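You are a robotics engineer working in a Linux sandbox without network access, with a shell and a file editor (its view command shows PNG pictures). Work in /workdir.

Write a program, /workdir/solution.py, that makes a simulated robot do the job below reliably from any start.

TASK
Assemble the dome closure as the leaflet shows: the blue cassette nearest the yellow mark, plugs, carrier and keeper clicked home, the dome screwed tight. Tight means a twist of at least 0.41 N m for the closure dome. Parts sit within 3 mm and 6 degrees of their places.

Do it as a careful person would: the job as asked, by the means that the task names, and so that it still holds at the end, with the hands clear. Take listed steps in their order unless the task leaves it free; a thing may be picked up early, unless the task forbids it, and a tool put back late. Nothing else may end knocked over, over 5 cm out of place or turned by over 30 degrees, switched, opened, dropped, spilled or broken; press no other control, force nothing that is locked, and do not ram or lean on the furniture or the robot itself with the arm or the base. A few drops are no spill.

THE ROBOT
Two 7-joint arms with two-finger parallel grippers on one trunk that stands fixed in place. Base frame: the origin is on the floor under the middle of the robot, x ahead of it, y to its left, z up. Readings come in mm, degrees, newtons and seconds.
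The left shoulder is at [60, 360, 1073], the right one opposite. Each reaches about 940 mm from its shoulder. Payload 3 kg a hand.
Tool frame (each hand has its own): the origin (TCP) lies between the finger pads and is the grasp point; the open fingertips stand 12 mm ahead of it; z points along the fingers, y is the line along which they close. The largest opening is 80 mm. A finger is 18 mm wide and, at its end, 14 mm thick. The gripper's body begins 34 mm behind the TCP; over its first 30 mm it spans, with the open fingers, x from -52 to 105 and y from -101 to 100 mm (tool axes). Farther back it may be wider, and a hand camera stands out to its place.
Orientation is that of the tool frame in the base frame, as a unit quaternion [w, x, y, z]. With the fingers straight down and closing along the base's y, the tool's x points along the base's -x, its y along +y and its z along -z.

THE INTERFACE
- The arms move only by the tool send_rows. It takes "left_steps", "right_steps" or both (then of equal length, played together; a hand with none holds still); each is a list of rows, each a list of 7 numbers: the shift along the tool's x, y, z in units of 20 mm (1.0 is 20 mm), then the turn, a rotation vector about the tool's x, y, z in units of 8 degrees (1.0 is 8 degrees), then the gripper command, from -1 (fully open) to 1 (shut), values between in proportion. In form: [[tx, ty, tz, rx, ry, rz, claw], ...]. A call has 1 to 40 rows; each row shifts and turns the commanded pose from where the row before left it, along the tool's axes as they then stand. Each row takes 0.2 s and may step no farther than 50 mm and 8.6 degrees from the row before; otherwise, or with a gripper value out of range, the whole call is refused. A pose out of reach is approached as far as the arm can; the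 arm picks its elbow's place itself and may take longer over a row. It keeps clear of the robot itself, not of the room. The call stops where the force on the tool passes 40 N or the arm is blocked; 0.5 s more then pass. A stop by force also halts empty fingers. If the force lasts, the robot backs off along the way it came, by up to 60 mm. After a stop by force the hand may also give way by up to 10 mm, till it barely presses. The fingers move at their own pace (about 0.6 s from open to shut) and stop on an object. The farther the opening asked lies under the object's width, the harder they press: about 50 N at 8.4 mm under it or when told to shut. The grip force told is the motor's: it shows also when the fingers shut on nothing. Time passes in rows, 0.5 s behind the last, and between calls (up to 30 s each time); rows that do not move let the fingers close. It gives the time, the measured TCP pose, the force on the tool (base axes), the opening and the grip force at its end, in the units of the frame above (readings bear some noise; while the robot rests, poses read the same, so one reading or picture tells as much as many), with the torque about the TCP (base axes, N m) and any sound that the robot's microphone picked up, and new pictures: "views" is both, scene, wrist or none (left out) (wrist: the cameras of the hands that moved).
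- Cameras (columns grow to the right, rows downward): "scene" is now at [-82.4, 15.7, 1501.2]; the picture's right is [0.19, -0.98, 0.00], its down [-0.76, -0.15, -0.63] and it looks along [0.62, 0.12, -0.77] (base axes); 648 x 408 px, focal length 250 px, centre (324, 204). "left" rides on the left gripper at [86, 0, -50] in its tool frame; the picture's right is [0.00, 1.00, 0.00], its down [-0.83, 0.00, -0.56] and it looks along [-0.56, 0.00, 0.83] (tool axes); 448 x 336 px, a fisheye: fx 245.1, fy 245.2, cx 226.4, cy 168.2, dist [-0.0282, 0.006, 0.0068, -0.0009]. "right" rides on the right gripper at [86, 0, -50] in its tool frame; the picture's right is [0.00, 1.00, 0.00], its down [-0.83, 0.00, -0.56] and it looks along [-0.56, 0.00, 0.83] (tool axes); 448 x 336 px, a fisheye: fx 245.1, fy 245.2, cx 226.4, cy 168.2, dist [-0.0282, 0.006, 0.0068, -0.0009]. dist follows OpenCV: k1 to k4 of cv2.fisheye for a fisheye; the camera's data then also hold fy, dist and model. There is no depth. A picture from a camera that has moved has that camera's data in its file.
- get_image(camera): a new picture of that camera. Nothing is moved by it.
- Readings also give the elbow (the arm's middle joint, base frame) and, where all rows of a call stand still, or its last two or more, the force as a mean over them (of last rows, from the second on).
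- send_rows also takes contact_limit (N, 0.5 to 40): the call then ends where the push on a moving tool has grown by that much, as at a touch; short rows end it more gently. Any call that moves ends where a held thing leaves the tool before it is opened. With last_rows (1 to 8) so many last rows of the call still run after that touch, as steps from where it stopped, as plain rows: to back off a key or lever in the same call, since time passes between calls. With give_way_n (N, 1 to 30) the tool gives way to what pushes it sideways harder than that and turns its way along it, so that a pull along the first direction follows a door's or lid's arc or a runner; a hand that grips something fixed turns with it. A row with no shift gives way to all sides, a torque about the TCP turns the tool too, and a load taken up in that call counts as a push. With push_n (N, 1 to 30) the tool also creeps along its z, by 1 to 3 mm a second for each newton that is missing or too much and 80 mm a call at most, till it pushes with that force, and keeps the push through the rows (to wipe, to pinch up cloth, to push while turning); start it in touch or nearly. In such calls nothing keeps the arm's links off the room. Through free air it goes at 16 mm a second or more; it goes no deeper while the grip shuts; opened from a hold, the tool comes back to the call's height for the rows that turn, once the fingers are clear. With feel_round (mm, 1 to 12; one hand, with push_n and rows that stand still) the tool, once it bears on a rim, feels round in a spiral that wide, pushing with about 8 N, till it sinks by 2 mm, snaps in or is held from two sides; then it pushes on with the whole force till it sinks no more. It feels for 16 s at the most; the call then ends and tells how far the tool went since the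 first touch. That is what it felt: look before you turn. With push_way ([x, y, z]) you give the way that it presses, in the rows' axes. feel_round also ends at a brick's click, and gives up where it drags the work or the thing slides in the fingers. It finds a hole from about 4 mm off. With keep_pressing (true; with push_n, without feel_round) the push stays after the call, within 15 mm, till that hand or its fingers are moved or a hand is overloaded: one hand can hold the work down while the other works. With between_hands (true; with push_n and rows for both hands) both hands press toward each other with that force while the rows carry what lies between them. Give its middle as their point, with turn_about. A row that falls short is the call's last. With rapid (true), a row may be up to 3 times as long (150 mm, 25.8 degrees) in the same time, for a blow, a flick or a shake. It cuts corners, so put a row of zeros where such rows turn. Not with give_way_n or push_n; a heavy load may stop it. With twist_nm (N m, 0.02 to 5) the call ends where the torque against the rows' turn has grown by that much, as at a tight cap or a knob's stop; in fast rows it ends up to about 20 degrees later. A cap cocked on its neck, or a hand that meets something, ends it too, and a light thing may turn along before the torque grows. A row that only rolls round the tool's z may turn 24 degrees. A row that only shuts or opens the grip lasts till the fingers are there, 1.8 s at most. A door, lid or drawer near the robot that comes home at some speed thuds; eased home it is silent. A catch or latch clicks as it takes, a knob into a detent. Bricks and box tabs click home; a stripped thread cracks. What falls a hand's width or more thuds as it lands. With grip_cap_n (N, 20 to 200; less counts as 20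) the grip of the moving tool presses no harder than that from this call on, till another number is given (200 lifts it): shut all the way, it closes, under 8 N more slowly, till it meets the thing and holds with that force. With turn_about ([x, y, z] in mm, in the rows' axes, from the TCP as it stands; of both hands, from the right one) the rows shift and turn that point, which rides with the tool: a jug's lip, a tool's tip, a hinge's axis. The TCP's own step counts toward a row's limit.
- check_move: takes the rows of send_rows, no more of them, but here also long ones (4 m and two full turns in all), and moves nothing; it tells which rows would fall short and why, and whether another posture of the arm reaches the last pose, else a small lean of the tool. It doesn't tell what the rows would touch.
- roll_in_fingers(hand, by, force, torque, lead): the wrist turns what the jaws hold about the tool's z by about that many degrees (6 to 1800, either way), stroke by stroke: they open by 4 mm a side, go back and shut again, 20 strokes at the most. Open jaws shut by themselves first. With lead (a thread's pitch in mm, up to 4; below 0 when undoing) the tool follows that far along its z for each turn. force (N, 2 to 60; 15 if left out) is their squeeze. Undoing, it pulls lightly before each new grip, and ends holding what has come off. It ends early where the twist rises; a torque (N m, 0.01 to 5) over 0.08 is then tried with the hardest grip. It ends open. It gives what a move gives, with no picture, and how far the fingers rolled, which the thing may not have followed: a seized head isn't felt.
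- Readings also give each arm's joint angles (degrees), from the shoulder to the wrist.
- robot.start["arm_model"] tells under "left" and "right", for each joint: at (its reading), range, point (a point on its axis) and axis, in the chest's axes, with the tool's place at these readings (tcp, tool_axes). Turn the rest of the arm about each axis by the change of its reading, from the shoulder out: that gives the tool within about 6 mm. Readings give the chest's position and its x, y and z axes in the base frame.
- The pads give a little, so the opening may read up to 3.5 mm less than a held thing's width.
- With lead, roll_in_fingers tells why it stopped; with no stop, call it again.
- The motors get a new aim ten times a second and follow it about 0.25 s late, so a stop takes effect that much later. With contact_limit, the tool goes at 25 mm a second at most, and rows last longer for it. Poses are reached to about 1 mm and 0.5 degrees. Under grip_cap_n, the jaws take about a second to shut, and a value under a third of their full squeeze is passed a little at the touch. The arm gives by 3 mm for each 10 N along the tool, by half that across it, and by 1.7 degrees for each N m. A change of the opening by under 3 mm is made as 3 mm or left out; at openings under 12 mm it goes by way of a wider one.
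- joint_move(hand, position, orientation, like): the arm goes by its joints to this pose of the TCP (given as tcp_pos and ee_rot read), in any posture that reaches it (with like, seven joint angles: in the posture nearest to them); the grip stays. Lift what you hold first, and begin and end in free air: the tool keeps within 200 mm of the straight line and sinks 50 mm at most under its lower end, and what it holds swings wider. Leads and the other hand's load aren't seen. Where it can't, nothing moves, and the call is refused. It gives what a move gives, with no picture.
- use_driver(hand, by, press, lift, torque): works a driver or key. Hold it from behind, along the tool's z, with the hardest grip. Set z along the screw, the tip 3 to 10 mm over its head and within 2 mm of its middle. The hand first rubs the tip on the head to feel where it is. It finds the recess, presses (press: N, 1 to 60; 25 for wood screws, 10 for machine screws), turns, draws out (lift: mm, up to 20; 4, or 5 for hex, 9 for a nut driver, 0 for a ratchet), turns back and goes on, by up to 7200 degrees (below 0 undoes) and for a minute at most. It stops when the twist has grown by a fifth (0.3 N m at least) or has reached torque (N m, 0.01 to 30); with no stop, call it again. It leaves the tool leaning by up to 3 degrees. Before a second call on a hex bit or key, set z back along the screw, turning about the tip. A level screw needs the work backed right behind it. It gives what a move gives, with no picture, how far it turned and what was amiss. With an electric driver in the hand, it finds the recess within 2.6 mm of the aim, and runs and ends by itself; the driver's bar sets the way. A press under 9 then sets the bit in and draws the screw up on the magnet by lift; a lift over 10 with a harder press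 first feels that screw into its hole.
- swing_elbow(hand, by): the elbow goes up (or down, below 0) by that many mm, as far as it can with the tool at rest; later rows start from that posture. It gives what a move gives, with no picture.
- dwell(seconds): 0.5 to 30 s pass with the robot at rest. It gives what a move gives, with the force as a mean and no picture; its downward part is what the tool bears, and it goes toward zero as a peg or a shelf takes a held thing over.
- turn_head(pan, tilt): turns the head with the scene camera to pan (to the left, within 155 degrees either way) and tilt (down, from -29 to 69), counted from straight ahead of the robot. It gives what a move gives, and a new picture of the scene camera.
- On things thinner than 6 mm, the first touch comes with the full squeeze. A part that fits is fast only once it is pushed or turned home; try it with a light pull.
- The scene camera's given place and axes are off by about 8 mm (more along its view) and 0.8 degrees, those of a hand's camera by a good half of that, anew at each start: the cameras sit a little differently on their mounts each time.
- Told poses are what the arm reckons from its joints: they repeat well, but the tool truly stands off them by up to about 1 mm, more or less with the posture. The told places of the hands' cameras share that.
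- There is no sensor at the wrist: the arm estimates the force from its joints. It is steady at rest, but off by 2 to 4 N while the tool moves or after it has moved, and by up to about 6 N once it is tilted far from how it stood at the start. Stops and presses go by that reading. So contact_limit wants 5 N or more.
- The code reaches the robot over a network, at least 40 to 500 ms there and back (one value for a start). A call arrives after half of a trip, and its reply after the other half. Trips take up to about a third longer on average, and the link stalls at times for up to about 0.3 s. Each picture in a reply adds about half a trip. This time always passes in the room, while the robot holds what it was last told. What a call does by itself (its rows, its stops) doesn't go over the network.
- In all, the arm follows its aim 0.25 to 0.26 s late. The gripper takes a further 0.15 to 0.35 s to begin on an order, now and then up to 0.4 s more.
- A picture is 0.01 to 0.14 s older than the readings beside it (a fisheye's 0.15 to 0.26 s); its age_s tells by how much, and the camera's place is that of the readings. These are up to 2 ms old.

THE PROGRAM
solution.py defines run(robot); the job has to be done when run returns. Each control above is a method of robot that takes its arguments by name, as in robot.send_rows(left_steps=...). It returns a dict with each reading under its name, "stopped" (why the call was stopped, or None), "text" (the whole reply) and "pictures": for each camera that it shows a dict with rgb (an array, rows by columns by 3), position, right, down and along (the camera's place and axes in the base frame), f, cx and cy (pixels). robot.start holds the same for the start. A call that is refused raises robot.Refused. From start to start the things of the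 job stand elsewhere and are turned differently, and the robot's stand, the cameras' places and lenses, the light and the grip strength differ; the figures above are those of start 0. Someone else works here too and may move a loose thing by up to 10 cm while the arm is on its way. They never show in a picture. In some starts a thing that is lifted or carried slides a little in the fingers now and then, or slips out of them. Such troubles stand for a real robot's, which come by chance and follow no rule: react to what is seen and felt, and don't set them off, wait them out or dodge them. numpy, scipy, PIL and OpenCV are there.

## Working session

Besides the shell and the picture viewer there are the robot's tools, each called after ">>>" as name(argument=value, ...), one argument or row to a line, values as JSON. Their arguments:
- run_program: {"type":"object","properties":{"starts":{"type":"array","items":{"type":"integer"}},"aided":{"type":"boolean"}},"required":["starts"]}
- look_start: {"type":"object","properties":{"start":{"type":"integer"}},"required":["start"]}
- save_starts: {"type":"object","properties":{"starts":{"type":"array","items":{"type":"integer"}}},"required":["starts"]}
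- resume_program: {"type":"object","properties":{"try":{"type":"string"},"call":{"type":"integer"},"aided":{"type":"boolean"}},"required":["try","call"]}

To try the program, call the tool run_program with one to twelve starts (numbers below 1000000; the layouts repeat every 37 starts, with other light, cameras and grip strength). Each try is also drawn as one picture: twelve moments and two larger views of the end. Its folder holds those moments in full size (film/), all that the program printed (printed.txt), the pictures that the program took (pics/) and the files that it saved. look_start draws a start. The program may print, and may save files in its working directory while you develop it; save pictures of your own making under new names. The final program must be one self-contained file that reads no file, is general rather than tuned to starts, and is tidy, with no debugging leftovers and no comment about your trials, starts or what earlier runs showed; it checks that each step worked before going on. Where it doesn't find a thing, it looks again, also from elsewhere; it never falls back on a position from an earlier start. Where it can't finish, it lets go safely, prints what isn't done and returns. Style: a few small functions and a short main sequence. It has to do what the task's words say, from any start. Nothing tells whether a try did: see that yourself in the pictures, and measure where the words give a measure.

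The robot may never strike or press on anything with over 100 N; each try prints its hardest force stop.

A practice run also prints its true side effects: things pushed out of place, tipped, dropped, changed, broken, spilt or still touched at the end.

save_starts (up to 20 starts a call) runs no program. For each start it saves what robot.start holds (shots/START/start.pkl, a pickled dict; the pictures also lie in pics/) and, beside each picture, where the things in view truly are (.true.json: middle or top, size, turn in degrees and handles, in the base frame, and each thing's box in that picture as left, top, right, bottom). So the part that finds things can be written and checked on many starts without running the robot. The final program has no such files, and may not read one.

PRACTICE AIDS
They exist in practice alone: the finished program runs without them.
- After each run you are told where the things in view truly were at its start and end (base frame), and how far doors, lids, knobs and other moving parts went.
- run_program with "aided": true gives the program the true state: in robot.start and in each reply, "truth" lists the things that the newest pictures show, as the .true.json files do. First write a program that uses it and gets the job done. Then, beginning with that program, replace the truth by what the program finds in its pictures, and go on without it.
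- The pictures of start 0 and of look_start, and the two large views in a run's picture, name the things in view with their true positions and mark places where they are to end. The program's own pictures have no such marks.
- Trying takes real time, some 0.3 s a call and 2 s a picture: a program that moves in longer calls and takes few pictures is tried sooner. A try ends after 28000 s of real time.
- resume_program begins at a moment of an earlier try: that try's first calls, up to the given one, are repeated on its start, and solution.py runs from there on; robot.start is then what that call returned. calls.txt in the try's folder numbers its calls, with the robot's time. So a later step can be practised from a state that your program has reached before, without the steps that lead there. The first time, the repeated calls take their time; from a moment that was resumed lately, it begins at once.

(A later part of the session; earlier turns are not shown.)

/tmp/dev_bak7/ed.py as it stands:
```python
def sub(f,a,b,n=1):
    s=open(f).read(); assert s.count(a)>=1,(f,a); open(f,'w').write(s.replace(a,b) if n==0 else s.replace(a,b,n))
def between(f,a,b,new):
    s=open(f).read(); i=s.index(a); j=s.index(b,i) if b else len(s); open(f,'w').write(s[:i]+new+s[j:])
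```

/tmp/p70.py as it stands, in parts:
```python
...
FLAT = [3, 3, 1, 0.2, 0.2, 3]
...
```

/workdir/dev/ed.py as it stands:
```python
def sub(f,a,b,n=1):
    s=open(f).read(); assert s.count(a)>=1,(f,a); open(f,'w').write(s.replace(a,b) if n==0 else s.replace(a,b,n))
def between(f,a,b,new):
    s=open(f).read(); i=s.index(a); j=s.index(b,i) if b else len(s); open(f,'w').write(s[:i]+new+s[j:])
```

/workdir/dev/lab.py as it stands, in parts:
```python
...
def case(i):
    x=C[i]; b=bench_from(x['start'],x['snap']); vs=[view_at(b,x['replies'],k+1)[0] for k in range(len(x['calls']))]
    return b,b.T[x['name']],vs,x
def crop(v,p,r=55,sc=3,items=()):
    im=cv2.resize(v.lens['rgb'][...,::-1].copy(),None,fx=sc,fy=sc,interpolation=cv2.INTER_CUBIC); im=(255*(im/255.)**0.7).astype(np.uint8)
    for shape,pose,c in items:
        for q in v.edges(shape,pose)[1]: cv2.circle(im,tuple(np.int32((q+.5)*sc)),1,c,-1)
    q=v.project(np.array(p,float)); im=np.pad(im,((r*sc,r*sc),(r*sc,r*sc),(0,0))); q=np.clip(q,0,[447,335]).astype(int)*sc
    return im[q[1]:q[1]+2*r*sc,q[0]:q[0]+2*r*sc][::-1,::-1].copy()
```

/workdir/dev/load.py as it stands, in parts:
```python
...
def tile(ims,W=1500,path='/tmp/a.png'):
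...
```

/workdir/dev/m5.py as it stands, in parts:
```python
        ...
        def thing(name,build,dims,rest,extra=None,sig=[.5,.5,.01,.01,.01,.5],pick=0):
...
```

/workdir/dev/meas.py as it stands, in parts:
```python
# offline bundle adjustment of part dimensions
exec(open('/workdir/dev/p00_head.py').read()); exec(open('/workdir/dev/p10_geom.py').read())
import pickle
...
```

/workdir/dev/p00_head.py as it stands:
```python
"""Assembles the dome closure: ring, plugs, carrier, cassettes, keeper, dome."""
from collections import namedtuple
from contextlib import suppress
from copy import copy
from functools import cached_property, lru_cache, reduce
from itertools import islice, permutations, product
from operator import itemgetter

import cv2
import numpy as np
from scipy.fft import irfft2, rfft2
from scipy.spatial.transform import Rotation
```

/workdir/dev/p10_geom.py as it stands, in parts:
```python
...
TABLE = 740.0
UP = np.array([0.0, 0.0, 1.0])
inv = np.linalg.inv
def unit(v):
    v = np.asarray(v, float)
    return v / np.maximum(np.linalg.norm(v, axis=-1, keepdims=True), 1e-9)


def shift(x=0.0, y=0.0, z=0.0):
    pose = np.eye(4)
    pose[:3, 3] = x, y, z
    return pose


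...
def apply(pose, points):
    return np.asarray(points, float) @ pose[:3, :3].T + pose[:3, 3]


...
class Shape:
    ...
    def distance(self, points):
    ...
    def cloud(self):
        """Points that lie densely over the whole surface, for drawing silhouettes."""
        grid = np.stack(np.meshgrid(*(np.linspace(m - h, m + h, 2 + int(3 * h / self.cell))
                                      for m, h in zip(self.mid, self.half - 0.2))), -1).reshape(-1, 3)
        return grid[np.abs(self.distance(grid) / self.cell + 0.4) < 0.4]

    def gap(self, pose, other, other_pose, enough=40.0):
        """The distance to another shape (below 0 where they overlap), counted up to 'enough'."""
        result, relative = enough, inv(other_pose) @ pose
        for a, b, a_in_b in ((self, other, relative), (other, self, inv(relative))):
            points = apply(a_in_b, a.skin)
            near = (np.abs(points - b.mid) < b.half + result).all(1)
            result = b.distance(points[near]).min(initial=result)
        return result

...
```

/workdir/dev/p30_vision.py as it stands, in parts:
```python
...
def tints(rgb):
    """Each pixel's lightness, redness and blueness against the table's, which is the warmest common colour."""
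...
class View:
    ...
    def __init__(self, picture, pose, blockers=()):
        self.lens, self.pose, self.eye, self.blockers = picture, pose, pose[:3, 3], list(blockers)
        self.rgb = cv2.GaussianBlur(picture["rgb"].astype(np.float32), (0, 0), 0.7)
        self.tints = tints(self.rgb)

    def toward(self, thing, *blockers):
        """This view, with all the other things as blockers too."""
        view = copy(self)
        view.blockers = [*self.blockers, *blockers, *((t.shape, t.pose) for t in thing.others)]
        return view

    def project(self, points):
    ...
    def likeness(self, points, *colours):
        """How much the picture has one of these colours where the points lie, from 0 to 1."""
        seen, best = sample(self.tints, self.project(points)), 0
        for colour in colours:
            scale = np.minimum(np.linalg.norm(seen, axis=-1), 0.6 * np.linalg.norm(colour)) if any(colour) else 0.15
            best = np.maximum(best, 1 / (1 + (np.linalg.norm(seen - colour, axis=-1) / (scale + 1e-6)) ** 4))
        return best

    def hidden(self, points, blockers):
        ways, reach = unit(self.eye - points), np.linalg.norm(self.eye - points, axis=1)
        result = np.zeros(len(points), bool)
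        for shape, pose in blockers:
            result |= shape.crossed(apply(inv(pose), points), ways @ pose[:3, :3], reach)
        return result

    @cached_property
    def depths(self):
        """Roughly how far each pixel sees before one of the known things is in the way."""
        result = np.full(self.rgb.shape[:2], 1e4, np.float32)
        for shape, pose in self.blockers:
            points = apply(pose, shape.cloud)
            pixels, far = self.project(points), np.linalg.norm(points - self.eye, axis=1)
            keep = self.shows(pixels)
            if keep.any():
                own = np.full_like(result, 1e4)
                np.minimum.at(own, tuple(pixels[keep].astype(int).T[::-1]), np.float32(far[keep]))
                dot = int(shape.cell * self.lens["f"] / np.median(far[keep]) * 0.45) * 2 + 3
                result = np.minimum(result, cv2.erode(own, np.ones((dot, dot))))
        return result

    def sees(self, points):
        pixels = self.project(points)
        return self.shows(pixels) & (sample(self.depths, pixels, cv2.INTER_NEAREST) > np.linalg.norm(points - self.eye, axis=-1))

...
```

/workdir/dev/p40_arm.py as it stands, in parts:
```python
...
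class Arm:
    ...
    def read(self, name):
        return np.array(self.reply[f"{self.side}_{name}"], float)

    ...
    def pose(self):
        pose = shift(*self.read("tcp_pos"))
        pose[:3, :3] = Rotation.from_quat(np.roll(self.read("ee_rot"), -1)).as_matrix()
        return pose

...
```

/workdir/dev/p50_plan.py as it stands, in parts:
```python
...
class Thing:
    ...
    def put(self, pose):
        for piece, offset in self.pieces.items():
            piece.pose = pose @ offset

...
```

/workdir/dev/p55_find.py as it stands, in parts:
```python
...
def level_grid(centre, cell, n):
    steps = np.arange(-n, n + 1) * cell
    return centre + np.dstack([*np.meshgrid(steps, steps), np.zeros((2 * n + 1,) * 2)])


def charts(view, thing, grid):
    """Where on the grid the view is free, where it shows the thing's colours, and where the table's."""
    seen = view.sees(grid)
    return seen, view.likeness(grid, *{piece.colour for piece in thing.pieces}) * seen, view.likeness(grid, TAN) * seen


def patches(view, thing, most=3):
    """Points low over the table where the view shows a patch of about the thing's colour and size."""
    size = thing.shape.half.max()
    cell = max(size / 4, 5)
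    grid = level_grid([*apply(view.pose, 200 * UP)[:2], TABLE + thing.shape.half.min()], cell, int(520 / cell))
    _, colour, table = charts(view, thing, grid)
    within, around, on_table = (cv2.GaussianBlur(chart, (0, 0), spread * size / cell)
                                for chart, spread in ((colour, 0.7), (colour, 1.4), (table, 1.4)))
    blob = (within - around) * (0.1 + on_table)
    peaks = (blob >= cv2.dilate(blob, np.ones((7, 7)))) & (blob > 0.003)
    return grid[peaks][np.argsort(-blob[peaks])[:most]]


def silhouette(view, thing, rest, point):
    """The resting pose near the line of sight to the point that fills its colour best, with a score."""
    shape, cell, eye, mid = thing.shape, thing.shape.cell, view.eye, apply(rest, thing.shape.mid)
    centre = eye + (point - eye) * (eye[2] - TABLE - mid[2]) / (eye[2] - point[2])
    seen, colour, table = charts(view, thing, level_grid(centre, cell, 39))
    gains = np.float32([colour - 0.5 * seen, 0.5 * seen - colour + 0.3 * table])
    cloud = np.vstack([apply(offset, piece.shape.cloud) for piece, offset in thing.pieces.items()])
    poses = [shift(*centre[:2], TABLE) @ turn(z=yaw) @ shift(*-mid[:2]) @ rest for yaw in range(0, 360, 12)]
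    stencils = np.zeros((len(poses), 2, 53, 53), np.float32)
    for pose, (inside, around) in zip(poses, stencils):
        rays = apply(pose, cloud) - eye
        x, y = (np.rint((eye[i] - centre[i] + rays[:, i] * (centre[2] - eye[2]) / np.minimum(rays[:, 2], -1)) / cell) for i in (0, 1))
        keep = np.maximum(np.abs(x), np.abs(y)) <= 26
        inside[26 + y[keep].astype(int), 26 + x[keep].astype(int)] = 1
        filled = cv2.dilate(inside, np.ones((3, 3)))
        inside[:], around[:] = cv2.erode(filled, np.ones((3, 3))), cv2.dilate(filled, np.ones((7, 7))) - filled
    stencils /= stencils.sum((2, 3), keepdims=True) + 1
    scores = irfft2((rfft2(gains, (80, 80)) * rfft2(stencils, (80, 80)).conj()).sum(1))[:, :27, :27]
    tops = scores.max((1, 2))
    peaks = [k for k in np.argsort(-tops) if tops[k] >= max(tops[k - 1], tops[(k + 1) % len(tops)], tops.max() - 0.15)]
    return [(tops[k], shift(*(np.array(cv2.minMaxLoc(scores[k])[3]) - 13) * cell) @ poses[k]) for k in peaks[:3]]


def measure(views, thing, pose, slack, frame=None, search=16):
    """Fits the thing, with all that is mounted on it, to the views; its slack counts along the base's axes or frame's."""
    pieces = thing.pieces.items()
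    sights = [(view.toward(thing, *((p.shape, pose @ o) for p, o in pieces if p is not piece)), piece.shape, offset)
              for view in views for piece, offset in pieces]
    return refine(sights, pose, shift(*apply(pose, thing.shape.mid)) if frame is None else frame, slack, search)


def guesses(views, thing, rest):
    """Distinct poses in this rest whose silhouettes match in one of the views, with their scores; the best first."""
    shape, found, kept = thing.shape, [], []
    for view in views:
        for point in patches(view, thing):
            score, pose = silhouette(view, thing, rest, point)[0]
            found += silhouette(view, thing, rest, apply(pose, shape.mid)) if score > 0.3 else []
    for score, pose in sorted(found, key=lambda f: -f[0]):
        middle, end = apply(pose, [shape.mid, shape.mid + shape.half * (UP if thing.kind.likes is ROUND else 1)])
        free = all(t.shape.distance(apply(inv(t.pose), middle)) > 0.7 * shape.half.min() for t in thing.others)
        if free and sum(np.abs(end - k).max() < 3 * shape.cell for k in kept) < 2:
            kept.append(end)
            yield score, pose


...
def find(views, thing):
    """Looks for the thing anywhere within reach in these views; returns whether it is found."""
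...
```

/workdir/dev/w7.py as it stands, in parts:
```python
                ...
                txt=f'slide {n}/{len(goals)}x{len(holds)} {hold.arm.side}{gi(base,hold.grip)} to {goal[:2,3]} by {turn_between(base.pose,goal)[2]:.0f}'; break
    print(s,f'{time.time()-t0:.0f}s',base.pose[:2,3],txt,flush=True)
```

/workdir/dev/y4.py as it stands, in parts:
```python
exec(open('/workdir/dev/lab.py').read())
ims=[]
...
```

```bash
cd /workdir/dev; export OMP_NUM_THREADS=1 OPENBLAS_NUM_THREADS=1; cat > y_t.py <<'E'
@lru_cache(maxsize=None)
def facets(self):
    """Some points on the outer surface, and the normals there."""
    normals = unit(np.transpose([self.distance(self.cloud + d) - self.distance(self.cloud - d) for d in 0.3 * np.eye(3)]))
    outer = np.flatnonzero((normals * (self.cloud - self.mid)).sum(1) > 0)
    some = outer[np.linspace(0, len(outer) - 1, 120).astype(int)]
    return self.cloud[some], normals[some]

def cover(views, thing, poses):
    points, normals = (v @ poses[:, :3, :3].transpose(0, 2, 1) for v in facets(thing.shape))
    points, total = points + poses[:, None, :3, 3], 0
    for view in views:
        rays = points - view.eye
        far = np.linalg.norm(rays, axis=-1)
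        area = np.abs((normals * rays).sum(-1)) / far * (250 / far) ** 2
        total += np.mean(area * (view.likeness(points, thing.colour) - 0.5) * view.sees(points), 1) * 4 / len(views)
    return total - np.maximum(TABLE - points[..., 2].min(1), 0) / 100

def nudges(six):
    poses = np.tile(np.eye(4), (len(six), 1, 1))
    poses[:, :3, 3], poses[:, :3, :3] = six[:, :3], Rotation.from_rotvec(six[:, 3:], degrees=True).as_matrix()
    return poses

def tumbled(views, thing, point, most=10):
    shape, rng = thing.shape, np.random.default_rng(0)
    size = shape.half.max()
    score=lambda poses: cover(views,thing,poses)
    poses = shift(*point[:2], TABLE + 15 + size / 2) @ nudges(rng.normal(size=(NP, 6)) * [12, 12, 15, 150, 150, 150])
    for spread in np.geomspace(1, 0.08, 8):
        scores = score(poses @ shift(*-shape.mid))
        for _ in range(NI):
            tries = poses @ nudges(rng.normal(size=(len(poses), 6)) * spread * np.repeat([4 + size / 8, 18], 3))
            s = score(tries @ shift(*-shape.mid))
            poses[s > scores], scores = tries[s > scores], np.maximum(s, scores)
        keep = np.argsort(-scores)[:max(int(len(scores) * 0.55),30)]
        poses, scores = poses[keep], scores[keep]
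    return list(zip(scores, poses @ shift(*-shape.mid)))[:most], score
NP,NI=800,10
E
cat > y2.py <<'E'
exec(open('/workdir/dev/lab.py').read()); exec(open('/workdir/dev/y_t.py').read())
ims=[]; rng=np.random.default_rng(1)
for i in eval(sys.argv[1]):
    b,t,vs,x=case(i); vs=vs[-3:]; c=np.array(x['truth']['centre']); t0=time.time()
    for o in t.others:
        if o.shape is t.shape and np.linalg.norm(o.middle-c)<10: o.pose=None
    W=[v.toward(t) for v in vs]
    G,sc=tumbled(W,t,c+np.random.default_rng(i).normal(size=3)*8,12); t1=time.time(); F=[]
    for s,p in G:
        f=measure(vs,t,p,[3,3,4,8,8,8]); f=measure(vs,t,f.pose,[2,2,3,6,6,6],search=8); fl=sc(f.pose[None])[0]
        F.append((f.quality+0.5*fl/abs(G[0][0])+0.15*np.log(f.count+1),f,fl,s,p))
    m,f,fl,s,p=max(F,key=itemgetter(0)); tilt=np.degrees(np.arccos(f.pose[2,2]))
    print(i,x['name'][:7].ljust(7),f"hull {G[0][0]:.2f} e{np.linalg.norm(apply(G[0][1],t.shape.mid)-c):4.1f} | q{f.quality:.2f} fill {fl:.2f} n{f.count}",'E',(apply(f.pose,t.shape.mid)-c).round(1),f"tilt {tilt:.0f}/{x['truth']['tilt']}  {t1-t0:.1f}s {time.time()-t1:.1f}s",flush=True)
    im=crop(vs[0],c,r=52 if 'plug' not in t.name else 26,sc=2 if 'plug' not in t.name else 4,items=[(t.shape,f.pose,(0,255,255))]); cv2.putText(im,f"{i}",(3,15),0,.5,(0,0,255),2); ims.append(im)
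tile(ims,1700,sys.argv[2])
E
python y2.py "range(52)" /tmp/a.png; cat /tmp/w4.txt
```

```text
0 green c hull 0.41 e 4.0 | q0.58 fill 0.38 n468 E [-0.6  0.2  0.2] tilt 90/90  3.3s 2.0s
1 orange  hull 0.81 e 9.8 | q0.71 fill 0.78 n456 E [-0.7  0.4 -0.3] tilt 89/90  2.3s 1.9s
2 blue ca hull 1.30 e 5.9 | q0.64 fill 1.18 n453 E [-0.8 -0.2 -0.9] tilt 93/90  2.3s 1.9s
3 second  hull 1.10 e 9.1 | q0.53 fill 1.05 n446 E [-0.9 -0.2  3.3] tilt 145/90  2.2s 1.9s
4 keeper  hull 0.93 e 9.9 | q0.79 fill 0.85 n461 E [0.2 0.4 3.2] tilt 169/180  2.1s 1.7s
5 carrier hull 0.82 e 4.4 | q0.62 fill 0.78 n1005 E [-0.5 -1.3  0.7] tilt 89/90  2.2s 3.1s
6 green c hull 0.35 e 6.7 | q0.63 fill 0.32 n512 E [-1.3 -0.9 -0.2] tilt 0/0  2.2s 1.9s
7 orange  hull 0.30 e 5.6 | q0.63 fill 0.27 n513 E [-0.7 -0.2 -0.9] tilt 0/0  2.2s 2.1s
8 blue ca hull 1.20 e 6.6 | q0.79 fill 1.16 n509 E [-0.5 -0.4  0.1] tilt 91/90  2.5s 1.7s
9 first p hull 0.92 e 1.6 | q0.55 fill 0.91 n446 E [-0.2 -1.7  2.4] tilt 132/90  2.3s 2.1s
10 second  hull 1.12 e 2.0 | q0.64 fill 1.09 n464 E [-1.  -1.  -0.2] tilt 176/180  2.3s 2.0s
11 keeper  hull 1.17 e 8.8 | q0.52 fill 1.14 n558 E [ 1.7 -0.5  9.7] tilt 40/0  2.4s 2.7s
12 green c hull 0.51 e 8.5 | q0.74 fill 0.39 n491 E [ 0.2 -0.1  1.6] tilt 89/90  3.0s 3.3s
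13 orange  hull 0.31 e 2.4 | q0.67 fill 0.29 n514 E [0.2 1.2 1. ] tilt 0/0  3.0s 2.7s
14 blue ca hull 0.12 e15.9 | q0.80 fill 0.09 n515 E [-0.4 -0.1 -0.1] tilt 89/90  2.9s 2.6s
15 ring    hull 1.02 e 2.5 | q0.68 fill 0.91 n1012 E [0.7 0.  1.2] tilt 44/43  2.9s 5.9s
16 dome    hull 2.08 e33.3 | q0.22 fill 2.00 n458 E [ 0.1 13.7 27.7] tilt 28/96  2.3s 3.4s
17 second  hull 0.98 e 1.4 | q0.65 fill 0.97 n449 E [-1.   0.8 -0.2] tilt 176/180  2.8s 2.1s
18 green c hull 0.33 e 3.3 | q0.64 fill 0.30 n514 E [-0.2 -0.2 -2.9] tilt 0/0  2.2s 1.8s
19 orange  hull 0.04 e 6.3 | q0.47 fill 0.02 n515 E [-4.3  0.   2.2] tilt 171/0  2.3s 1.8s
20 blue ca hull 0.32 e19.3 | q0.49 fill 0.28 n470 E [ 0.4 -0.5  9.8] tilt 88/90  2.6s 2.6s
21 second  hull 1.14 e 5.0 | q0.43 fill 1.11 n446 E [1.1 0.6 2.1] tilt 140/90  2.9s 2.8s
22 first p hull 0.80 e 3.9 | q0.61 fill 0.80 n298 E [-0.2  0.5  1.7] tilt 120/90  1.5s 1.2s
23 dome    hull 2.08 e35.7 | q0.15 fill 1.91 n455 E [16.8  8.8 21.9] tilt 17/100  2.4s 2.6s
24 green c hull 0.36 e 5.4 | q0.56 fill 0.32 n513 E [ 0.7 -0.6 -1.5] tilt 1/1  2.2s 2.0s
25 orange  hull 0.29 e 2.0 | q0.68 fill 0.26 n481 E [ 0.  -0.6 -1.2] tilt 1/1  2.1s 2.2s
26 blue ca hull 1.16 e 1.2 | q0.81 fill 1.04 n490 E [-0.7 -0.4 -2. ] tilt 90/90  2.9s 1.8s
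27 dome    hull 1.65 e47.0 | q0.21 fill 1.47 n606 E [-0.9  4.3 36.9] tilt 40/90  2.2s 3.0s
28 carrier hull 0.51 e 5.2 | q0.61 fill 0.48 n972 E [-0.6 -0.6 -1.3] tilt 90/90  2.2s 3.3s
29 keeper  hull 0.91 e 3.9 | q0.74 fill 0.88 n538 E [-0.1 -0.6  2.2] tilt 7/180  2.5s 2.0s
30 ring    hull 0.80 e 2.5 | q0.74 fill 0.73 n1040 E [-0.4  0.3 -1.1] tilt 33/33  2.2s 4.3s
31 green c hull 0.82 e 1.4 | q0.77 fill 0.80 n463 E [-0.2 -0.1  0.9] tilt 91/90  2.2s 1.9s
32 orange  hull 0.27 e 1.8 | q0.70 fill 0.24 n445 E [-0.4  0.5 -1.2] tilt 0/0  2.3s 1.8s
33 blue ca hull 1.04 e 1.0 | q0.65 fill 1.01 n444 E [ 0.2  0.5 -1.2] tilt 91/91  2.2s 2.0s
34 second  hull 1.01 e 3.8 | q0.57 fill 1.00 n447 E [-0.7  0.8  3.2] tilt 126/90  2.2s 1.8s
35 carrier hull 0.44 e 7.7 | q0.65 fill 0.37 n1043 E [-0.4 -0.6  0.6] tilt 90/90  2.4s 3.3s
36 first p hull 0.91 e 6.0 | q0.34 fill 0.90 n416 E [ 0.3 -2.   3.2] tilt 135/90  2.1s 1.8s
37 ring    hull 1.15 e 5.0 | q0.67 fill 1.12 n1047 E [-0.3  0.6  0.5] tilt 19/18  2.6s 3.4s
38 green c hull 0.98 e 5.2 | q0.71 fill 0.92 n478 E [-0.2 -0.3  0.7] tilt 89/90  2.5s 2.2s
39 orange  hull 0.81 e 4.7 | q0.66 fill 0.75 n469 E [-0.2 -0.   0.5] tilt 90/90  2.4s 2.9s
40 blue ca hull 1.28 e 4.0 | q0.73 fill 1.16 n467 E [-0.  -0.2  0.2] tilt 91/88  2.7s 2.8s
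41 ring    hull 1.17 e 2.1 | q0.70 fill 1.11 n1035 E [-0.7  0.6  0.1] tilt 11/10  3.0s 5.2s
42 dome    hull 3.10 e72.2 | q0.15 fill 2.89 n237 E [-5.7 -8.8 68.6] tilt 22/90  2.2s 3.0s
43 keeper  hull 1.29 e 7.5 | q0.70 fill 1.23 n536 E [0.1 0.7 1.8] tilt 6/0  3.2s 2.8s
44 carrier hull 0.52 e 3.9 | q0.71 fill 0.49 n986 E [0.2 0.2 1.1] tilt 90/90  3.1s 4.3s
45 green c hull 0.90 e 4.6 | q0.52 fill 0.88 n432 E [0.3 0.9 0.9] tilt 90/90  3.3s 3.1s
46 orange  hull 0.63 e 6.2 | q0.64 fill 0.60 n488 E [-0.6 -0.9  1.5] tilt 96/97  3.2s 2.7s
47 blue ca hull 0.73 e10.0 | q0.61 fill 0.69 n377 E [ 1.2  0.2 -0.8] tilt 1/0  3.5s 3.2s
48 second  hull 0.69 e 6.4 | q0.35 fill 0.65 n289 E [-1.5  0.9  4.6] tilt 132/90  3.5s 4.1s
49 dome    hull 1.42 e18.4 | q0.76 fill 1.29 n531 E [-0.  -0.2  0.1] tilt 90/90  3.4s 5.2s
50 carrier hull 0.30 e 7.0 | q0.71 fill 0.29 n982 E [-0.3 -0.1  0.8] tilt 90/90  3.7s 5.3s
51 ring    hull 1.17 e 4.3 | q0.66 fill 1.14 n1040 E [-0.2  0.6  0.8] tilt 5/4  3.6s 5.9s
030_start37 24s
030_start38 21s
030_start41 21s
030_start42 31s
030_start43 31s
030_start44 27s
030_start45 30s
030_start46 28s
031_start38 25s
031_start41 23s
031_start43 28s second plug:1mm,157deg,q0.62
031_start47 28s base:2mm,1deg,q0.48
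031_start48 32s
031_start49 26s
031_start50 24s
031_start51 35s base:2mm,1deg,q0.42 carrier:2mm,5deg,q0.41 first plug:2mm,13deg,q0.58 second plug:3mm,90deg,q0.56
031_start52 29s base:3mm,1deg,q0.45 dome:5mm,2deg,q0.47
031_start54 29s
034_start39 30s
034_start40 22s
034_start43 32s carrier:3mm,1deg,q0.52 second plug:1mm,157deg,q0.63
034_start52 32s dome:MISS
034_start53 23s
034_start55 27s keeper:4mm,8deg,q0.46
034_start56 24s dome:MISS
034_start57 30s
034_start58 42s
034_start59 29s
```

```bash
cd /workdir/dev; export OMP_NUM_THREADS=1 OPENBLAS_NUM_THREADS=1; cat > y_t.py <<'E'
@lru_cache(maxsize=None)
def facets(self):
    """Some points spread evenly over the outer surface, and the normals there."""
    points = self.mid + (self.half + 1) * qmc.Halton(3, seed=0).random(20000) * 2 - self.half - 1
    points = points[np.abs(self.distance(points) - 0.5) < 0.5]
    normals = unit(np.transpose([self.distance(points + d) - self.distance(points - d) for d in 0.1 * np.eye(3)]))
    outer = (normals * (points - self.mid)).sum(1) > 0
    return (points - normals / 2)[outer][:150], normals[outer][:150]
from scipy.stats import qmc
def cover(views, thing, poses):
    points, normals = (v @ poses[:, :3, :3].transpose(0, 2, 1) for v in facets(thing.shape))
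    points, total = points + poses[:, None, :3, 3], 0
    for view in views:
        rays = points - view.eye
        far = np.linalg.norm(rays, axis=-1)
        area = np.abs((normals * rays).sum(-1)) / far * (250 / far) ** 2
        total += np.mean(area * (view.likeness(points, thing.colour) - 0.5) * view.sees(points), 1) * 4 / len(views)
    return total - np.maximum(TABLE - points[..., 2].min(1), 0) / 100

def jolted(poses, spread, rng):
    six, poses = rng.normal(size=(len(poses), 6)) * spread, poses.copy()
    poses[:, :3, :3] = Rotation.from_rotvec(six[:, 3:], degrees=True).as_matrix() @ poses[:, :3, :3]
    poses[:, :3, 3] += six[:, :3]
    return poses

def settle(views, thing, pose, tilt):
    shape, rng = thing.shape, np.random.default_rng(0)
    spread, centring = np.array([*[4 + shape.half.max() / 8] * 3, tilt, tilt, 18]), shift(*-shape.mid)
    poses = jolted(np.tile(pose @ inv(centring), (800 if tilt else 200, 1, 1)), spread * np.repeat([2.2, 8], 3), rng)
    for scale in np.geomspace(1, 0.1, 7):
        scores = cover(views, thing, poses @ centring)
        for _ in range(10):
            tries = jolted(poses, scale * spread, rng)
            new = cover(views, thing, tries @ centring)
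            poses[new > scores], scores = tries[new > scores], np.maximum(new, scores)
        poses = poses[np.argsort(-scores)[:len(poses) // 2 + 4]]
    return poses @ centring

def find_fallen(views, thing, point):
    masked, fits = [view.toward(thing) for view in views], []
    for rest, tilt in [*product(thing.kind.rests + thing.kind.falls, [0]), (thing.kind.rests[0], 18)]:
        start = shift(*point[:2] - apply(rest, thing.shape.mid)[:2], TABLE + 12) @ rest
        for pose in settle(masked, thing, start, tilt):
            for search in (16, 8):
                fit = measure(views, thing, pose, [2.5, 2.5, 4, 0.3 + tilt / 3, 0.3 + tilt / 3, 7], search=search)
                pose = fit.pose
            fits.append((fit, tilt, cover(masked, thing, pose[None])[0]))
    return fits
E
cat > y2.py <<'E'
exec(open('/workdir/dev/lab.py').read()); exec(open('/workdir/dev/y_t.py').read())
ims=[]; RES={}
for i in eval(sys.argv[1]):
    b,t,vs,x=case(i); vs=vs[-3:]; c=np.array(x['truth']['centre']); t0=time.time()
    for o in t.others:
        if o.shape is t.shape and np.linalg.norm(o.middle-c)<10: o.pose=None
    F=RES[i]=find_fallen(vs,t,c+np.random.default_rng(i).normal(size=3)*8); top=max(abs(f[2]) for f in F)
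    def merit(f): return f[0].quality+0.5*f[2]/top+0.15*np.log(f[0].count+1)-0.04*(f[1]>0)
    def tx(F): 
        m=max(F,key=merit); f=m[0]; return f"m{merit(m):.2f} q{f.quality:.2f} c{m[2]:.2f} E{(apply(f.pose,t.shape.mid)-c).round(0)} t{np.degrees(np.arccos(f.pose[2,2])):.0f}".ljust(44)
    print(i,x['name'][:7].ljust(7),f"t{x['truth']['tilt']}".ljust(4),tx([f for f in F if not f[1]]),'|',tx([f for f in F if f[1]]),f"{time.time()-t0:.0f}s",flush=True)
    f=max(F,key=merit)[0]
    im=crop(vs[0],c,r=52 if 'plug' not in t.name else 26,sc=2 if 'plug' not in t.name else 4,items=[(t.shape,f.pose,(0,255,255))]); cv2.putText(im,f"{i}",(3,15),0,.5,(0,0,255),2); ims.append(im)
tile(ims,1700,sys.argv[2]); pickle.dump({i:[(tuple(f[0]),*f[1:]) for f in F] for i,F in RES.items()},open(sys.argv[2]+'.pkl','wb'))
E
tail -20 /tmp/w4.txt; timeout 570 python y2.py "[3,9,10,17,21,22,34,36,48,16,23,27,42,49,4,11,29,43,2,26,40,46,5,15]" /tmp/a.png
```

```text
031_start43 28s second plug:1mm,157deg,q0.62
031_start47 28s base:2mm,1deg,q0.48
031_start48 32s
031_start49 26s
031_start50 24s
031_start51 35s base:2mm,1deg,q0.42 carrier:2mm,5deg,q0.41 first plug:2mm,13deg,q0.58 second plug:3mm,90deg,q0.56
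031_start52 29s base:3mm,1deg,q0.45 dome:5mm,2deg,q0.47
031_start54 29s
034_start39 30s
034_start40 22s
034_start43 32s carrier:3mm,1deg,q0.52 second plug:1mm,157deg,q0.63
034_start52 32s dome:MISS
034_start53 23s
034_start55 27s keeper:4mm,8deg,q0.46
034_start56 24s dome:MISS
034_start57 30s
034_start58 42s
034_start59 29s
036_start55 40s
036_start56 25s dome:4mm,5deg,q0.50
3 second  t90  m2.15 q0.76 c0.83 E[-1. -0.  2.] t90         | m2.09 q0.73 c0.85 E[-1. -0.  2.] t89         17s
9 first p t90  m2.12 q0.74 c0.74 E[-0. -1.  0.] t90         | m2.11 q0.75 c0.76 E[-0. -1.  0.] t89         17s
10 second  t180 m1.98 q0.56 c0.78 E[-1. -1.  0.] t180        | m2.01 q0.65 c0.75 E[-1. -1. -0.] t175        17s
17 second  t180 m1.97 q0.73 c0.45 E[-1.  0. -7.] t0          | m2.05 q0.70 c0.59 E[-1.  1. -2.] t173        16s
21 second  t90  m1.93 q0.55 c0.94 E[ 1.  0. -1.] t90         | m1.88 q0.54 c0.94 E[ 0.  1. -1.] t95         17s
22 first p t90  m2.14 q0.80 c0.59 E[ 1.  0. -2.] t90         | m2.11 q0.79 c0.60 E[ 1.  0. -2.] t92         10s
34 second  t90  m2.07 q0.69 c0.76 E[-0.  0.  1.] t90         | m2.05 q0.69 c0.80 E[-0.  0.  1.] t89         16s
36 first p t90  m1.88 q0.50 c0.70 E[-0. -0.  1.] t90         | m1.84 q0.49 c0.72 E[ 0. -0.  1.] t93         17s
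48 second  t90  m1.76 q0.44 c0.51 E[-1.  0.  1.] t90         | m1.73 q0.42 c0.53 E[-1.  0.  2.] t118        19s
16 dome    t96  m1.73 q0.28 c1.45 E[-9. 21.  7.] t90         | m1.99 q0.59 c1.53 E[-0.  0.  1.] t97         20s
23 dome    t100 m1.67 q0.23 c1.35 E[10.  8.  9.] t90         | m2.09 q0.65 c1.46 E[ 0. -0. -1.] t101        20s
27 dome    t90  m2.20 q0.78 c1.37 E[ 0.  0. -0.] t90         | m2.16 q0.78 c1.36 E[ 0.  0. -0.] t90         18s
42 dome    t90  m1.45 q0.15 c1.29 E[  4. -13.  38.] t90      | m1.52 q0.18 c1.69 E[-18. -17.  54.] t46      11s
49 dome    t90  m2.19 q0.76 c1.26 E[-0. -0.  0.] t90         | m2.19 q0.79 c1.30 E[-0. -0.  0.] t90         17s
4 keeper  t180 m2.10 q0.68 c0.82 E[-0.  1.  2.] t0          | m2.16 q0.79 c0.83 E[0. 0. 3.] t169           9s
11 keeper  t0   m2.08 q0.64 c1.01 E[ 1. -0. -2.] t0          | m2.17 q0.78 c1.00 E[ 0. -0. -1.] t174        8s
29 keeper  t180 m2.20 q0.76 c0.78 E[ 0. -1.  1.] t0          | m2.08 q0.73 c0.77 E[ 0. -1.  2.] t9          9s
43 keeper  t0   m2.19 q0.76 c1.12 E[-0.  1.  0.] t0          | m2.14 q0.74 c1.11 E[0. 1. 1.] t5             9s
2 blue ca t90  m1.82 q0.63 c0.86 E[ -3.   1. -13.] t90      | m2.03 q0.67 c1.13 E[-1. -0. -1.] t89         13s
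26 blue ca t90  m1.68 q0.38 c0.89 E[ 2.  3. -6.] t90         | m2.19 q0.81 c1.03 E[-1. -0. -2.] t91         14s
40 blue ca t88  m1.84 q0.47 c1.05 E[-2.  0.  6.] t90         | m2.12 q0.76 c1.14 E[-0. -0.  0.] t91         15s
46 orange  t97  m2.00 q0.60 c0.62 E[-0. -1.  1.] t90         | m2.06 q0.67 c0.62 E[-0. -1.  1.] t83         14s
5 carrier t90  m1.61 q0.28 c0.35 E[31. -7. 28.] t90         | m1.66 q0.32 c0.35 E[5. 2. 3.] t61            13s
15 ring    t43  m1.72 q0.38 c0.07 E[  4.   8. -27.] t0       | m1.76 q0.40 c0.08 E[  3.   6. -18.] t15      8s
```

```bash
cd /workdir/dev; export OMP_NUM_THREADS=1 OPENBLAS_NUM_THREADS=1; pgrep -af w4.py; tail -n +29 /tmp/w4.txt; python - <<'E'
from ed import *
sub('p00_head.py','from scipy.spatial.transform import Rotation\n','from scipy.spatial.transform import Rotation\n')
sub('p10_geom.py','''    def gap(self, pose, other''','''    @cached_property
    def facets(self):
        """Some points scattered over the outer surface, and the normals there."""
        points = self.mid + (self.half + 1) * np.random.default_rng(0).uniform(-1, 1, (20000, 3))
        points = points[np.abs(self.distance(points) - 0.5) < 0.5]
        normals = unit(np.transpose([self.distance(points + d) - self.distance(points - d) for d in 0.1 * np.eye(3)]))
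        outer = (normals * (points - self.mid)).sum(1) > 0
        return (points - normals)[outer][:200], normals[outer][:200]

    def gap(self, pose, other''')
sub('p30_vision.py','''        self.tints = tints(self.rgb)

    def toward(self, thing, *blockers):
        """This view, with all the other things as blockers too."""
        view = copy(self)
        view.blockers = [*self.blockers, *blockers, *((t.shape, t.pose) for t in thing.others)]
        return view
''','''        self.tints, self.twins = tints(self.rgb), []

    def toward(self, thing, *blockers):
        """This view, with all the other things as blockers too."""
        view = copy(self)
        view.blockers = [*self.blockers, *blockers, *((t.shape, t.pose) for t in thing.others)]
        return view

    def only_for(self, thing):
        """Likewise, and other things of about its colour also blank out what lies before them."""
        view = self.toward(thing)
        view.twins = [t.shape for t in thing.others if np.linalg.norm(np.subtract(t.colour, thing.colour)) < 0.3]
        return view
''')
sub('p30_vision.py','''np.float32(far[keep]))
''','''np.float32(far[keep]) * (shape not in self.twins))
''')
between('p55_find.py','def patches(','def silhouette(','''def patches(view, thing, height):
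    """Points at this height where the view shows a patch of about the thing's colour and size, with their scores."""
    size = thing.shape.half.max()
    cell = max(size / 4, 5)
    grid = level_grid([*apply(view.pose, 200 * UP)[:2], TABLE + height], cell, int(520 / cell))
    _, colour, table = charts(view, thing, grid)
    within, around, on_table = (cv2.GaussianBlur(chart, (0, 0), spread * size / cell)
                                for chart, spread in ((colour, 0.7), (colour, 1.4), (table, 1.4)))
    blob = (within - around) * (0.1 + on_table)
    peaks = (blob >= cv2.dilate(blob, np.ones((7, 7)))) & (blob > 0.003)
    return sorted(zip(blob[peaks], grid[peaks]), key=itemgetter(0), reverse=True)[:3]


''')
sub('p55_find.py','for point in patches(view, thing):','for _, point in patches(view, thing, shape.half.min()):')
E
cat > p57_fallen.py <<'E'


# ---------------------------------------------------------------- finding a part that has fallen and lies anyhow

def hints(views, thing):
    """Distinct places where the views show the thing's colour, on the table or on other things; the best first."""
    found, kept = [patch for view in views for height in (20, 55) for patch in patches(view.only_for(thing), thing, height)], []
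    for _, point in sorted(found, key=itemgetter(0), reverse=True):
        if 200 < point[0] < 1000 and all(np.linalg.norm((point - other)[:2]) > 50 for other in kept):
            kept.append(point)
    return kept


def cover(views, thing, poses):
    """For each pose, how much more of the thing's colour than of others its silhouettes cover."""
    points, normals = (v @ poses[:, :3, :3].transpose(0, 2, 1) for v in thing.shape.facets)
    points, total = points + poses[:, None, :3, 3], 0
    for view in views:
        far = np.linalg.norm(points - view.eye, axis=-1)
        area = np.abs((normals * (points - view.eye)).sum(-1)) / far * (500 / far) ** 2
        total += np.mean(area * (view.likeness(points, thing.colour) - 0.5) * view.sees(points), axis=1) / len(views)
    return total - np.maximum(TABLE - points[..., 2].min(1), 0) / 100


def tumbled(views, thing, point):
    """The poses near the point that cover best: many random ones are varied ever less, and thinned out."""
    rng, size, centring = np.random.default_rng(0), thing.shape.half.max(), shift(*-thing.shape.mid)

    def jolted(poses, millimetres, degrees):
        moves = np.tile(np.eye(4), (len(poses), 1, 1))
        moves[:, :3, 3] = rng.normal(size=(len(poses), 3)) * millimetres
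        moves[:, :3, :3] = Rotation.from_rotvec(rng.normal(size=(len(poses), 3)) * degrees, degrees=True).as_matrix()
        return poses @ moves

    poses = jolted(np.tile(shift(*point[:2], TABLE + 15 + size / 2), (1200, 1, 1)), 16, 150)
    for scale in np.geomspace(1, 0.08, 8):
        scores = cover(views, thing, poses @ centring)
        for _ in range(10):
            tries = jolted(poses, scale * (4 + size / 8), scale * 18)
            new = cover(views, thing, tries @ centring)
            poses[new > scores], scores = tries[new > scores], np.maximum(new, scores)
        poses = poses[np.argsort(-scores)[:len(poses) // 2 + 6]]
    return poses @ centring


def find_fallen(views, thing, point):
    """Looks for the thing near the point in views from several sides; returns whether it is found."""
    masked, fits = [view.only_for(thing) for view in views], []
    for pose in tumbled(masked, thing, point):
        pose = measure(views, thing, pose, [3, 3, 4, 7, 7, 7]).pose
        fits.append(measure(views, thing, pose, [2, 2, 3, 6, 6, 6], search=8))
    if find(views, thing):
        fit = measure(views, thing, thing.pose, FLAT, search=0)
        fits.append(fit._replace(quality=fit.quality + 0.05))
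    covers = cover(masked, thing, np.array([fit.pose for fit in fits]))
    best = np.argmax([fit.quality + 0.15 * np.log(fit.count + 1) for fit in fits] + 0.5 * covers / np.abs(covers).max())
    note(thing.name, f'fallen c{covers[best]:.2f} {best}/{len(fits)}', fits[best], None)
    thing.put(fits[best].pose)
    return fits[best].quality > 0.35 and covers[best] > 0.05
E
cat > y2.py <<'E'
exec(open('/workdir/dev/lab.py').read())
ims=[]; Q={}
def note(n,what,fit,last): Q['f']=(what,fit)
for i in eval(sys.argv[1]):
    b,t,vs,x=case(i); c=np.array(x['truth']['centre']); t0=time.time()
    for o in t.others:
        if o.shape is t.shape and np.linalg.norm(o.middle-c)<10: o.pose=None
    H=hints(vs[:1],t); d=[np.linalg.norm((h-c)[:2]) for h in H]; k=int(np.argmin(d)) if d else -1
    ok=find_fallen(vs[-3:],t,H[k] if d and d[k]<60 else c); what,f=Q['f']
    print(i,x['name'][:7].ljust(7),f"hint {k}/{len(H)} {d[k] if d else 0:3.0f}mm",ok,what[7:],f"q{f.quality:.2f} E{(t.middle-c).round(0)} t{np.degrees(np.arccos(f.pose[2,2])):.0f}/{x['truth']['tilt']}",f"{time.time()-t0:.0f}s",flush=True)
    im=crop(vs[-1],c,r=52 if 'plug' not in t.name else 26,sc=2 if 'plug' not in t.name else 4,items=[(t.shape,f.pose,(0,255,255))]); cv2.putText(im,f"{i}",(3,15),0,.5,(0,0,255),2); ims.append(im)
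tile(ims,1700,sys.argv[2])
E
(timeout 570 python y2.py "range(26)" /tmp/a.png > /tmp/a.txt 2>&1 & timeout 570 python y2.py "range(26,52)" /tmp/b.png > /tmp/b.txt 2>&1; wait); cat /tmp/a.txt /tmp/b.txt
```

```text
036_start55 40s
036_start56 25s dome:4mm,5deg,q0.50
036_start60 41s
036_start61 37s
036_start62 38s
036_start63 31s
036_start64 38s
036_start65 33s
036_start66 37s
036_start70 29s
037_start43 25s carrier:1mm,5deg,q0.40 second plug:1mm,157deg,q0.65
037_start47 22s
037_start54 22s
037_start56 17s dome:MISS
037_start67 22s
037_start68 18s first plug:0mm,15deg,q0.68
0 green c hint 0/4   7mm True c0.45 16/17 q0.63 E[-0. -0.  0.] t90/90 15s
1 orange  hint 0/2   2mm True c0.73 16/17 q0.73 E[-1.  0. -0.] t90/90 16s
2 blue ca hint 0/3   6mm True c1.08 12/17 q0.68 E[-1. -0. -2.] t91/90 18s
3 second  hint 1/3 127mm True c0.96 11/17 q0.75 E[-1. -0.  2.] t90/90 16s
4 keeper  hint 0/5   6mm True c0.81 3/17 q0.79 E[0. 0. 3.] t11/180 15s
5 carrier hint 0/4 115mm True c0.24 2/16 q0.59 E[-0. -1.  1.] t90/90 24s
6 green c hint 0/4  15mm True c0.37 10/17 q0.64 E[-1. -1. -0.] t179/0 14s
7 orange  hint 0/4  17mm True c0.34 16/17 q0.69 E[-1. -0. -0.] t0/0 10s
8 blue ca hint 0/3   5mm True c1.06 10/17 q0.79 E[-1. -1.  0.] t89/90 10s
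9 first p hint 1/4   6mm True c0.83 0/17 q0.73 E[-0. -0.  0.] t90/90 13s
10 second  hint 0/3   4mm True c0.71 16/17 q0.75 E[121. -38. -29.] t90/180 8s
11 keeper  hint 0/5   3mm True c0.98 16/17 q0.66 E[ 1. -0. -0.] t0/0 9s
12 green c hint 0/4   9mm True c0.46 16/17 q0.80 E[-0.  0.  1.] t90/90 11s
13 orange  hint 0/3  15mm True c0.36 15/17 q0.66 E[0. 1. 1.] t1/0 15s
14 blue ca hint 3/4 213mm True c0.18 2/17 q0.81 E[-1.  0. -0.] t90/90 9s
15 ring    hint 0/3  16mm True c0.10 4/16 q0.37 E[  1.  10. -15.] t22/43 12s
16 dome    hint 0/4  18mm True c1.35 14/16 q0.61 E[-1. -0. -1.] t96/96 14s
17 second  hint 0/4  11mm True c0.77 1/16 q0.69 E[-1.  0. -2.] t175/180 9s
18 green c hint 0/4  24mm True c0.34 3/17 q0.63 E[-0. -0. -2.] t0/0 9s
19 orange  hint 0/4  14mm False c-0.03 5/17 q0.49 E[-5. -1. -2.] t171/0 9s
20 blue ca hint 1/4  20mm True c0.32 16/17 q0.67 E[0. 1. 0.] t90/90 9s
21 second  hint 1/4   7mm True c1.02 12/17 q0.45 E[2. 0. 2.] t131/90 8s
22 first p hint 0/3   5mm True c0.67 14/17 q0.79 E[ 1.  0. -2.] t92/90 6s
23 dome    hint 0/5  19mm True c1.40 7/16 q0.66 E[ 0. -0. -1.] t101/100 12s
24 green c hint 0/4  16mm True c0.38 9/17 q0.57 E[ 1. -1. -2.] t179/1 10s
25 orange  hint 0/4  15mm True c0.33 15/17 q0.69 E[-0. -1. -1.] t1/1 9s
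26 blue ca hint 0/3  19mm True c1.05 10/17 q0.80 E[-1. -0. -2.] t90/90 15s
27 dome    hint 0/4  40mm True c1.41 2/17 q0.78 E[ 0.  0. -0.] t90/90 16s
28 carrier hint 1/4  13mm False c0.28 3/17 q0.06 E[97.  9. 54.] t34/90 14s
29 keeper  hint 0/3   4mm True c0.82 1/17 q0.73 E[ 1. -1.  3.] t15/180 11s
30 ring    hint 1/3  24mm True c0.07 3/16 q0.37 E[ -1.  -4. -30.] t4/33 19s
31 green c hint 0/5   2mm True c0.74 16/17 q0.81 E[-0.  0.  0.] t90/90 17s
32 orange  hint 0/3  20mm True c0.29 16/17 q0.74 E[-0.  0. -0.] t0/0 17s
33 blue ca hint 0/3   3mm True c0.93 5/17 q0.66 E[ 0.  1. -2.] t91/91 14s
34 second  hint 0/4   4mm True c0.83 16/17 q0.75 E[-0. -0.  0.] t90/90 9s
35 carrier hint 0/4  24mm False c-0.24 16/17 q0.70 E[-0. -0.  0.] t90/90 14s
36 first p hint 1/2   6mm True c0.81 3/17 q0.50 E[ 0. -0.  1.] t86/90 9s
37 ring    hint 0/3  74mm False c0.10 2/16 q0.22 E[41. -7. 33.] t99/18 10s
38 green c hint 0/5   5mm True c0.85 16/17 q0.78 E[ 0. -0. -0.] t90/90 15s
39 orange  hint 0/3   4mm True c0.61 16/17 q0.75 E[-1. -1.  0.] t90/90 16s
40 blue ca hint 0/4   5mm True c1.12 0/16 q0.76 E[-0.  0.  0.] t90/88 12s
41 ring    hint 0/2  22mm False c0.03 1/16 q0.35 E[ -5.   2. -19.] t178/10 11s
42 dome    hint 0/5  12mm True c1.19 16/17 q0.71 E[-0. -0.  0.] t90/90 7s
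43 keeper  hint 0/4   2mm True c1.06 16/17 q0.80 E[-0.  1.  0.] t0/0 8s
44 carrier hint 1/5  13mm False c-0.17 16/17 q0.70 E[ 0. -0.  0.] t90/90 10s
45 green c hint 0/3   2mm True c0.81 16/17 q0.59 E[-0.  1.  0.] t90/90 10s
46 orange  hint 1/3 186mm True c0.56 15/17 q0.66 E[-0. -1.  1.] t98/97 10s
47 blue ca hint 0/3   4mm True c0.72 2/16 q0.64 E[ 1.  0. -1.] t179/0 10s
48 second  hint 0/3  13mm True c0.59 4/17 q0.45 E[-1.  1.  2.] t107/90 11s
49 dome    hint 0/4  20mm True c1.34 6/17 q0.78 E[-0. -0.  0.] t90/90 11s
50 carrier hint 0/3  26mm False c-0.00 12/17 q0.37 E[-116.  -36.   18.] t94/90 10s
51 ring    hint 1/3  31mm False c-0.01 0/16 q0.16 E[-91.  33.  16.] t85/4 8s
```

```bash
cd /workdir/dev; export OMP_NUM_THREADS=1 OPENBLAS_NUM_THREADS=1; python - <<'E'
from ed import *
sub('p10_geom.py','''        outer = (normals * (points - self.mid)).sum(1) > 0
        return (points - normals)[outer][:200], normals[outer][:200]''','''        points -= 1.3 * normals
        outer = ((normals * (points - self.mid)).sum(1) > 0) & (self.distance(points) < -0.1)
        return points[outer][:200], normals[outer][:200]''')
E
(timeout 570 python y2.py "range(26)" /tmp/a.png > /tmp/a.txt 2>&1 & timeout 570 python y2.py "range(26,52)" /tmp/b.png > /tmp/b.txt 2>&1; wait); cat /tmp/a.txt /tmp/b.txt;  tail -n +45 /tmp/w4.txt; python -c "
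import cv2,numpy as np
a,b=cv2.imread('/tmp/a.png'),cv2.imread('/tmp/b.png'); cv2.imwrite('/tmp/a.png',np.vstack([a,b]))"
```

```text
0 green c hint 0/4   7mm True c0.45 16/17 q0.63 E[-0. -0.  0.] t90/90 10s
1 orange  hint 0/2   2mm True c0.72 16/17 q0.73 E[-1.  0. -0.] t90/90 9s
2 blue ca hint 0/3   6mm True c1.13 0/17 q0.66 E[-1. -0. -1.] t90/90 11s
3 second  hint 1/3 127mm True c1.02 15/17 q0.70 E[-1. -0.  2.] t85/90 8s
4 keeper  hint 0/5   6mm True c0.83 4/17 q0.79 E[0. 0. 3.] t12/180 8s
5 carrier hint 0/4 115mm True c0.51 0/16 q0.60 E[-0. -1.  1.] t90/90 12s
6 green c hint 0/4  15mm True c0.39 6/17 q0.64 E[-1. -1. -0.] t179/0 12s
7 orange  hint 0/4  17mm True c0.35 16/17 q0.69 E[-1. -0. -0.] t0/0 11s
8 blue ca hint 0/3   5mm True c1.06 1/17 q0.79 E[-1. -0.  0.] t90/90 10s
9 first p hint 1/4   6mm True c0.86 12/17 q0.73 E[-0. -0.  0.] t90/90 10s
10 second  hint 0/3   4mm True c0.95 5/17 q0.63 E[-1. -1. -0.] t177/180 10s
11 keeper  hint 0/5   3mm True c1.03 16/17 q0.66 E[ 1. -0. -0.] t0/0 13s
12 green c hint 0/4   9mm True c0.46 16/17 q0.80 E[-0.  0.  1.] t90/90 11s
13 orange  hint 0/3  15mm True c0.37 1/17 q0.66 E[0. 1. 1.] t0/0 9s
14 blue ca hint 3/4 213mm True c0.16 16/17 q0.88 E[-1.  0. -1.] t90/90 9s
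15 ring    hint 0/3  16mm True c0.90 5/16 q0.70 E[ 0. -0.  1.] t43/43 11s
16 dome    hint 0/4  18mm True c1.48 12/16 q0.59 E[-0.  0.  0.] t97/96 11s
17 second  hint 0/4  11mm True c0.79 4/16 q0.72 E[-2.  1. -2.] t173/180 7s
18 green c hint 0/4  24mm True c0.36 2/17 q0.62 E[-0.  0. -3.] t179/0 10s
19 orange  hint 0/4  14mm False c0.02 0/17 q0.48 E[-0.  0.  1.] t177/0 12s
20 blue ca hint 1/4  20mm True c0.33 16/17 q0.67 E[0. 1. 0.] t90/90 8s
21 second  hint 1/4   7mm True c1.08 0/17 q0.44 E[2. 0. 2.] t130/90 7s
22 first p hint 0/3   5mm True c0.74 1/17 q0.78 E[ 1.  0. -2.] t93/90 6s
23 dome    hint 0/5  19mm True c1.49 0/16 q0.66 E[ 0. -0. -1.] t101/100 13s
24 green c hint 0/4  16mm True c0.39 4/17 q0.57 E[ 0. -1. -2.] t179/1 10s
25 orange  hint 0/4  15mm True c0.34 11/17 q0.67 E[ 0. -1. -1.] t1/1 9s
26 blue ca hint 0/3  19mm True c1.05 0/17 q0.81 E[-1. -0. -2.] t90/90 10s
27 dome    hint 0/4  40mm True c1.36 16/17 q0.83 E[0. 0. 0.] t90/90 10s
28 carrier hint 1/4  13mm True c0.55 12/17 q0.61 E[-1. -1. -1.] t90/90 11s
29 keeper  hint 0/3   4mm True c0.86 5/17 q0.71 E[ 1. -1.  3.] t17/180 8s
30 ring    hint 1/3  24mm True c0.75 0/16 q0.74 E[-0.  0. -1.] t147/33 10s
31 green c hint 0/5   2mm True c0.74 16/17 q0.81 E[-0.  0.  0.] t90/90 10s
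32 orange  hint 0/3  20mm True c0.30 16/17 q0.74 E[-0.  0. -0.] t0/0 11s
33 blue ca hint 0/3   3mm True c0.93 4/17 q0.65 E[ 0.  1. -2.] t93/91 11s
34 second  hint 0/4   4mm True c0.89 16/17 q0.75 E[-0. -0.  0.] t90/90 9s
35 carrier hint 0/4  24mm True c0.42 0/17 q0.64 E[-0. -0.  0.] t90/90 12s
36 first p hint 1/2   6mm True c0.82 6/17 q0.42 E[ 0. -1.  1.] t81/90 12s
37 ring    hint 0/3  74mm True c1.13 2/16 q0.67 E[-0.  1.  0.] t18/18 12s
38 green c hint 0/5   5mm True c0.84 16/17 q0.78 E[ 0. -0. -0.] t90/90 13s
39 orange  hint 0/3   4mm True c0.61 16/17 q0.75 E[-1. -1.  0.] t90/90 11s
40 blue ca hint 0/4   5mm True c1.12 0/16 q0.76 E[-0.  0.  0.] t89/88 12s
41 ring    hint 0/2  22mm True c1.08 0/16 q0.71 E[-1.  1.  0.] t11/10 10s
42 dome    hint 0/5  12mm True c1.28 16/17 q0.71 E[-0. -0.  0.] t90/90 7s
43 keeper  hint 0/4   2mm True c1.10 16/17 q0.80 E[-0.  1.  0.] t0/0 7s
44 carrier hint 1/5  13mm True c0.60 4/17 q0.71 E[0. 0. 1.] t90/90 11s
45 green c hint 0/3   2mm True c0.81 16/17 q0.59 E[-0.  1.  0.] t90/90 10s
46 orange  hint 1/3 186mm True c0.51 4/17 q0.71 E[-0. -1. -2.] t96/97 9s
47 blue ca hint 0/3   4mm True c0.72 9/16 q0.63 E[ 1.  0. -1.] t1/0 10s
48 second  hint 0/3  13mm True c0.63 10/17 q0.43 E[-1.  0.  3.] t107/90 10s
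49 dome    hint 0/4  20mm True c1.43 11/17 q0.77 E[-0. -0.  0.] t90/90 12s
50 carrier hint 0/3  26mm True c0.34 0/17 q0.71 E[-0. -0.  1.] t90/90 12s
51 ring    hint 1/3  31mm True c1.12 0/16 q0.63 E[-0.  1.  1.] t4/4 11s
037_start69 20s
037_start71 33s
037_start72 36s second plug:2mm,167deg,q0.69
037_start73 43s
```

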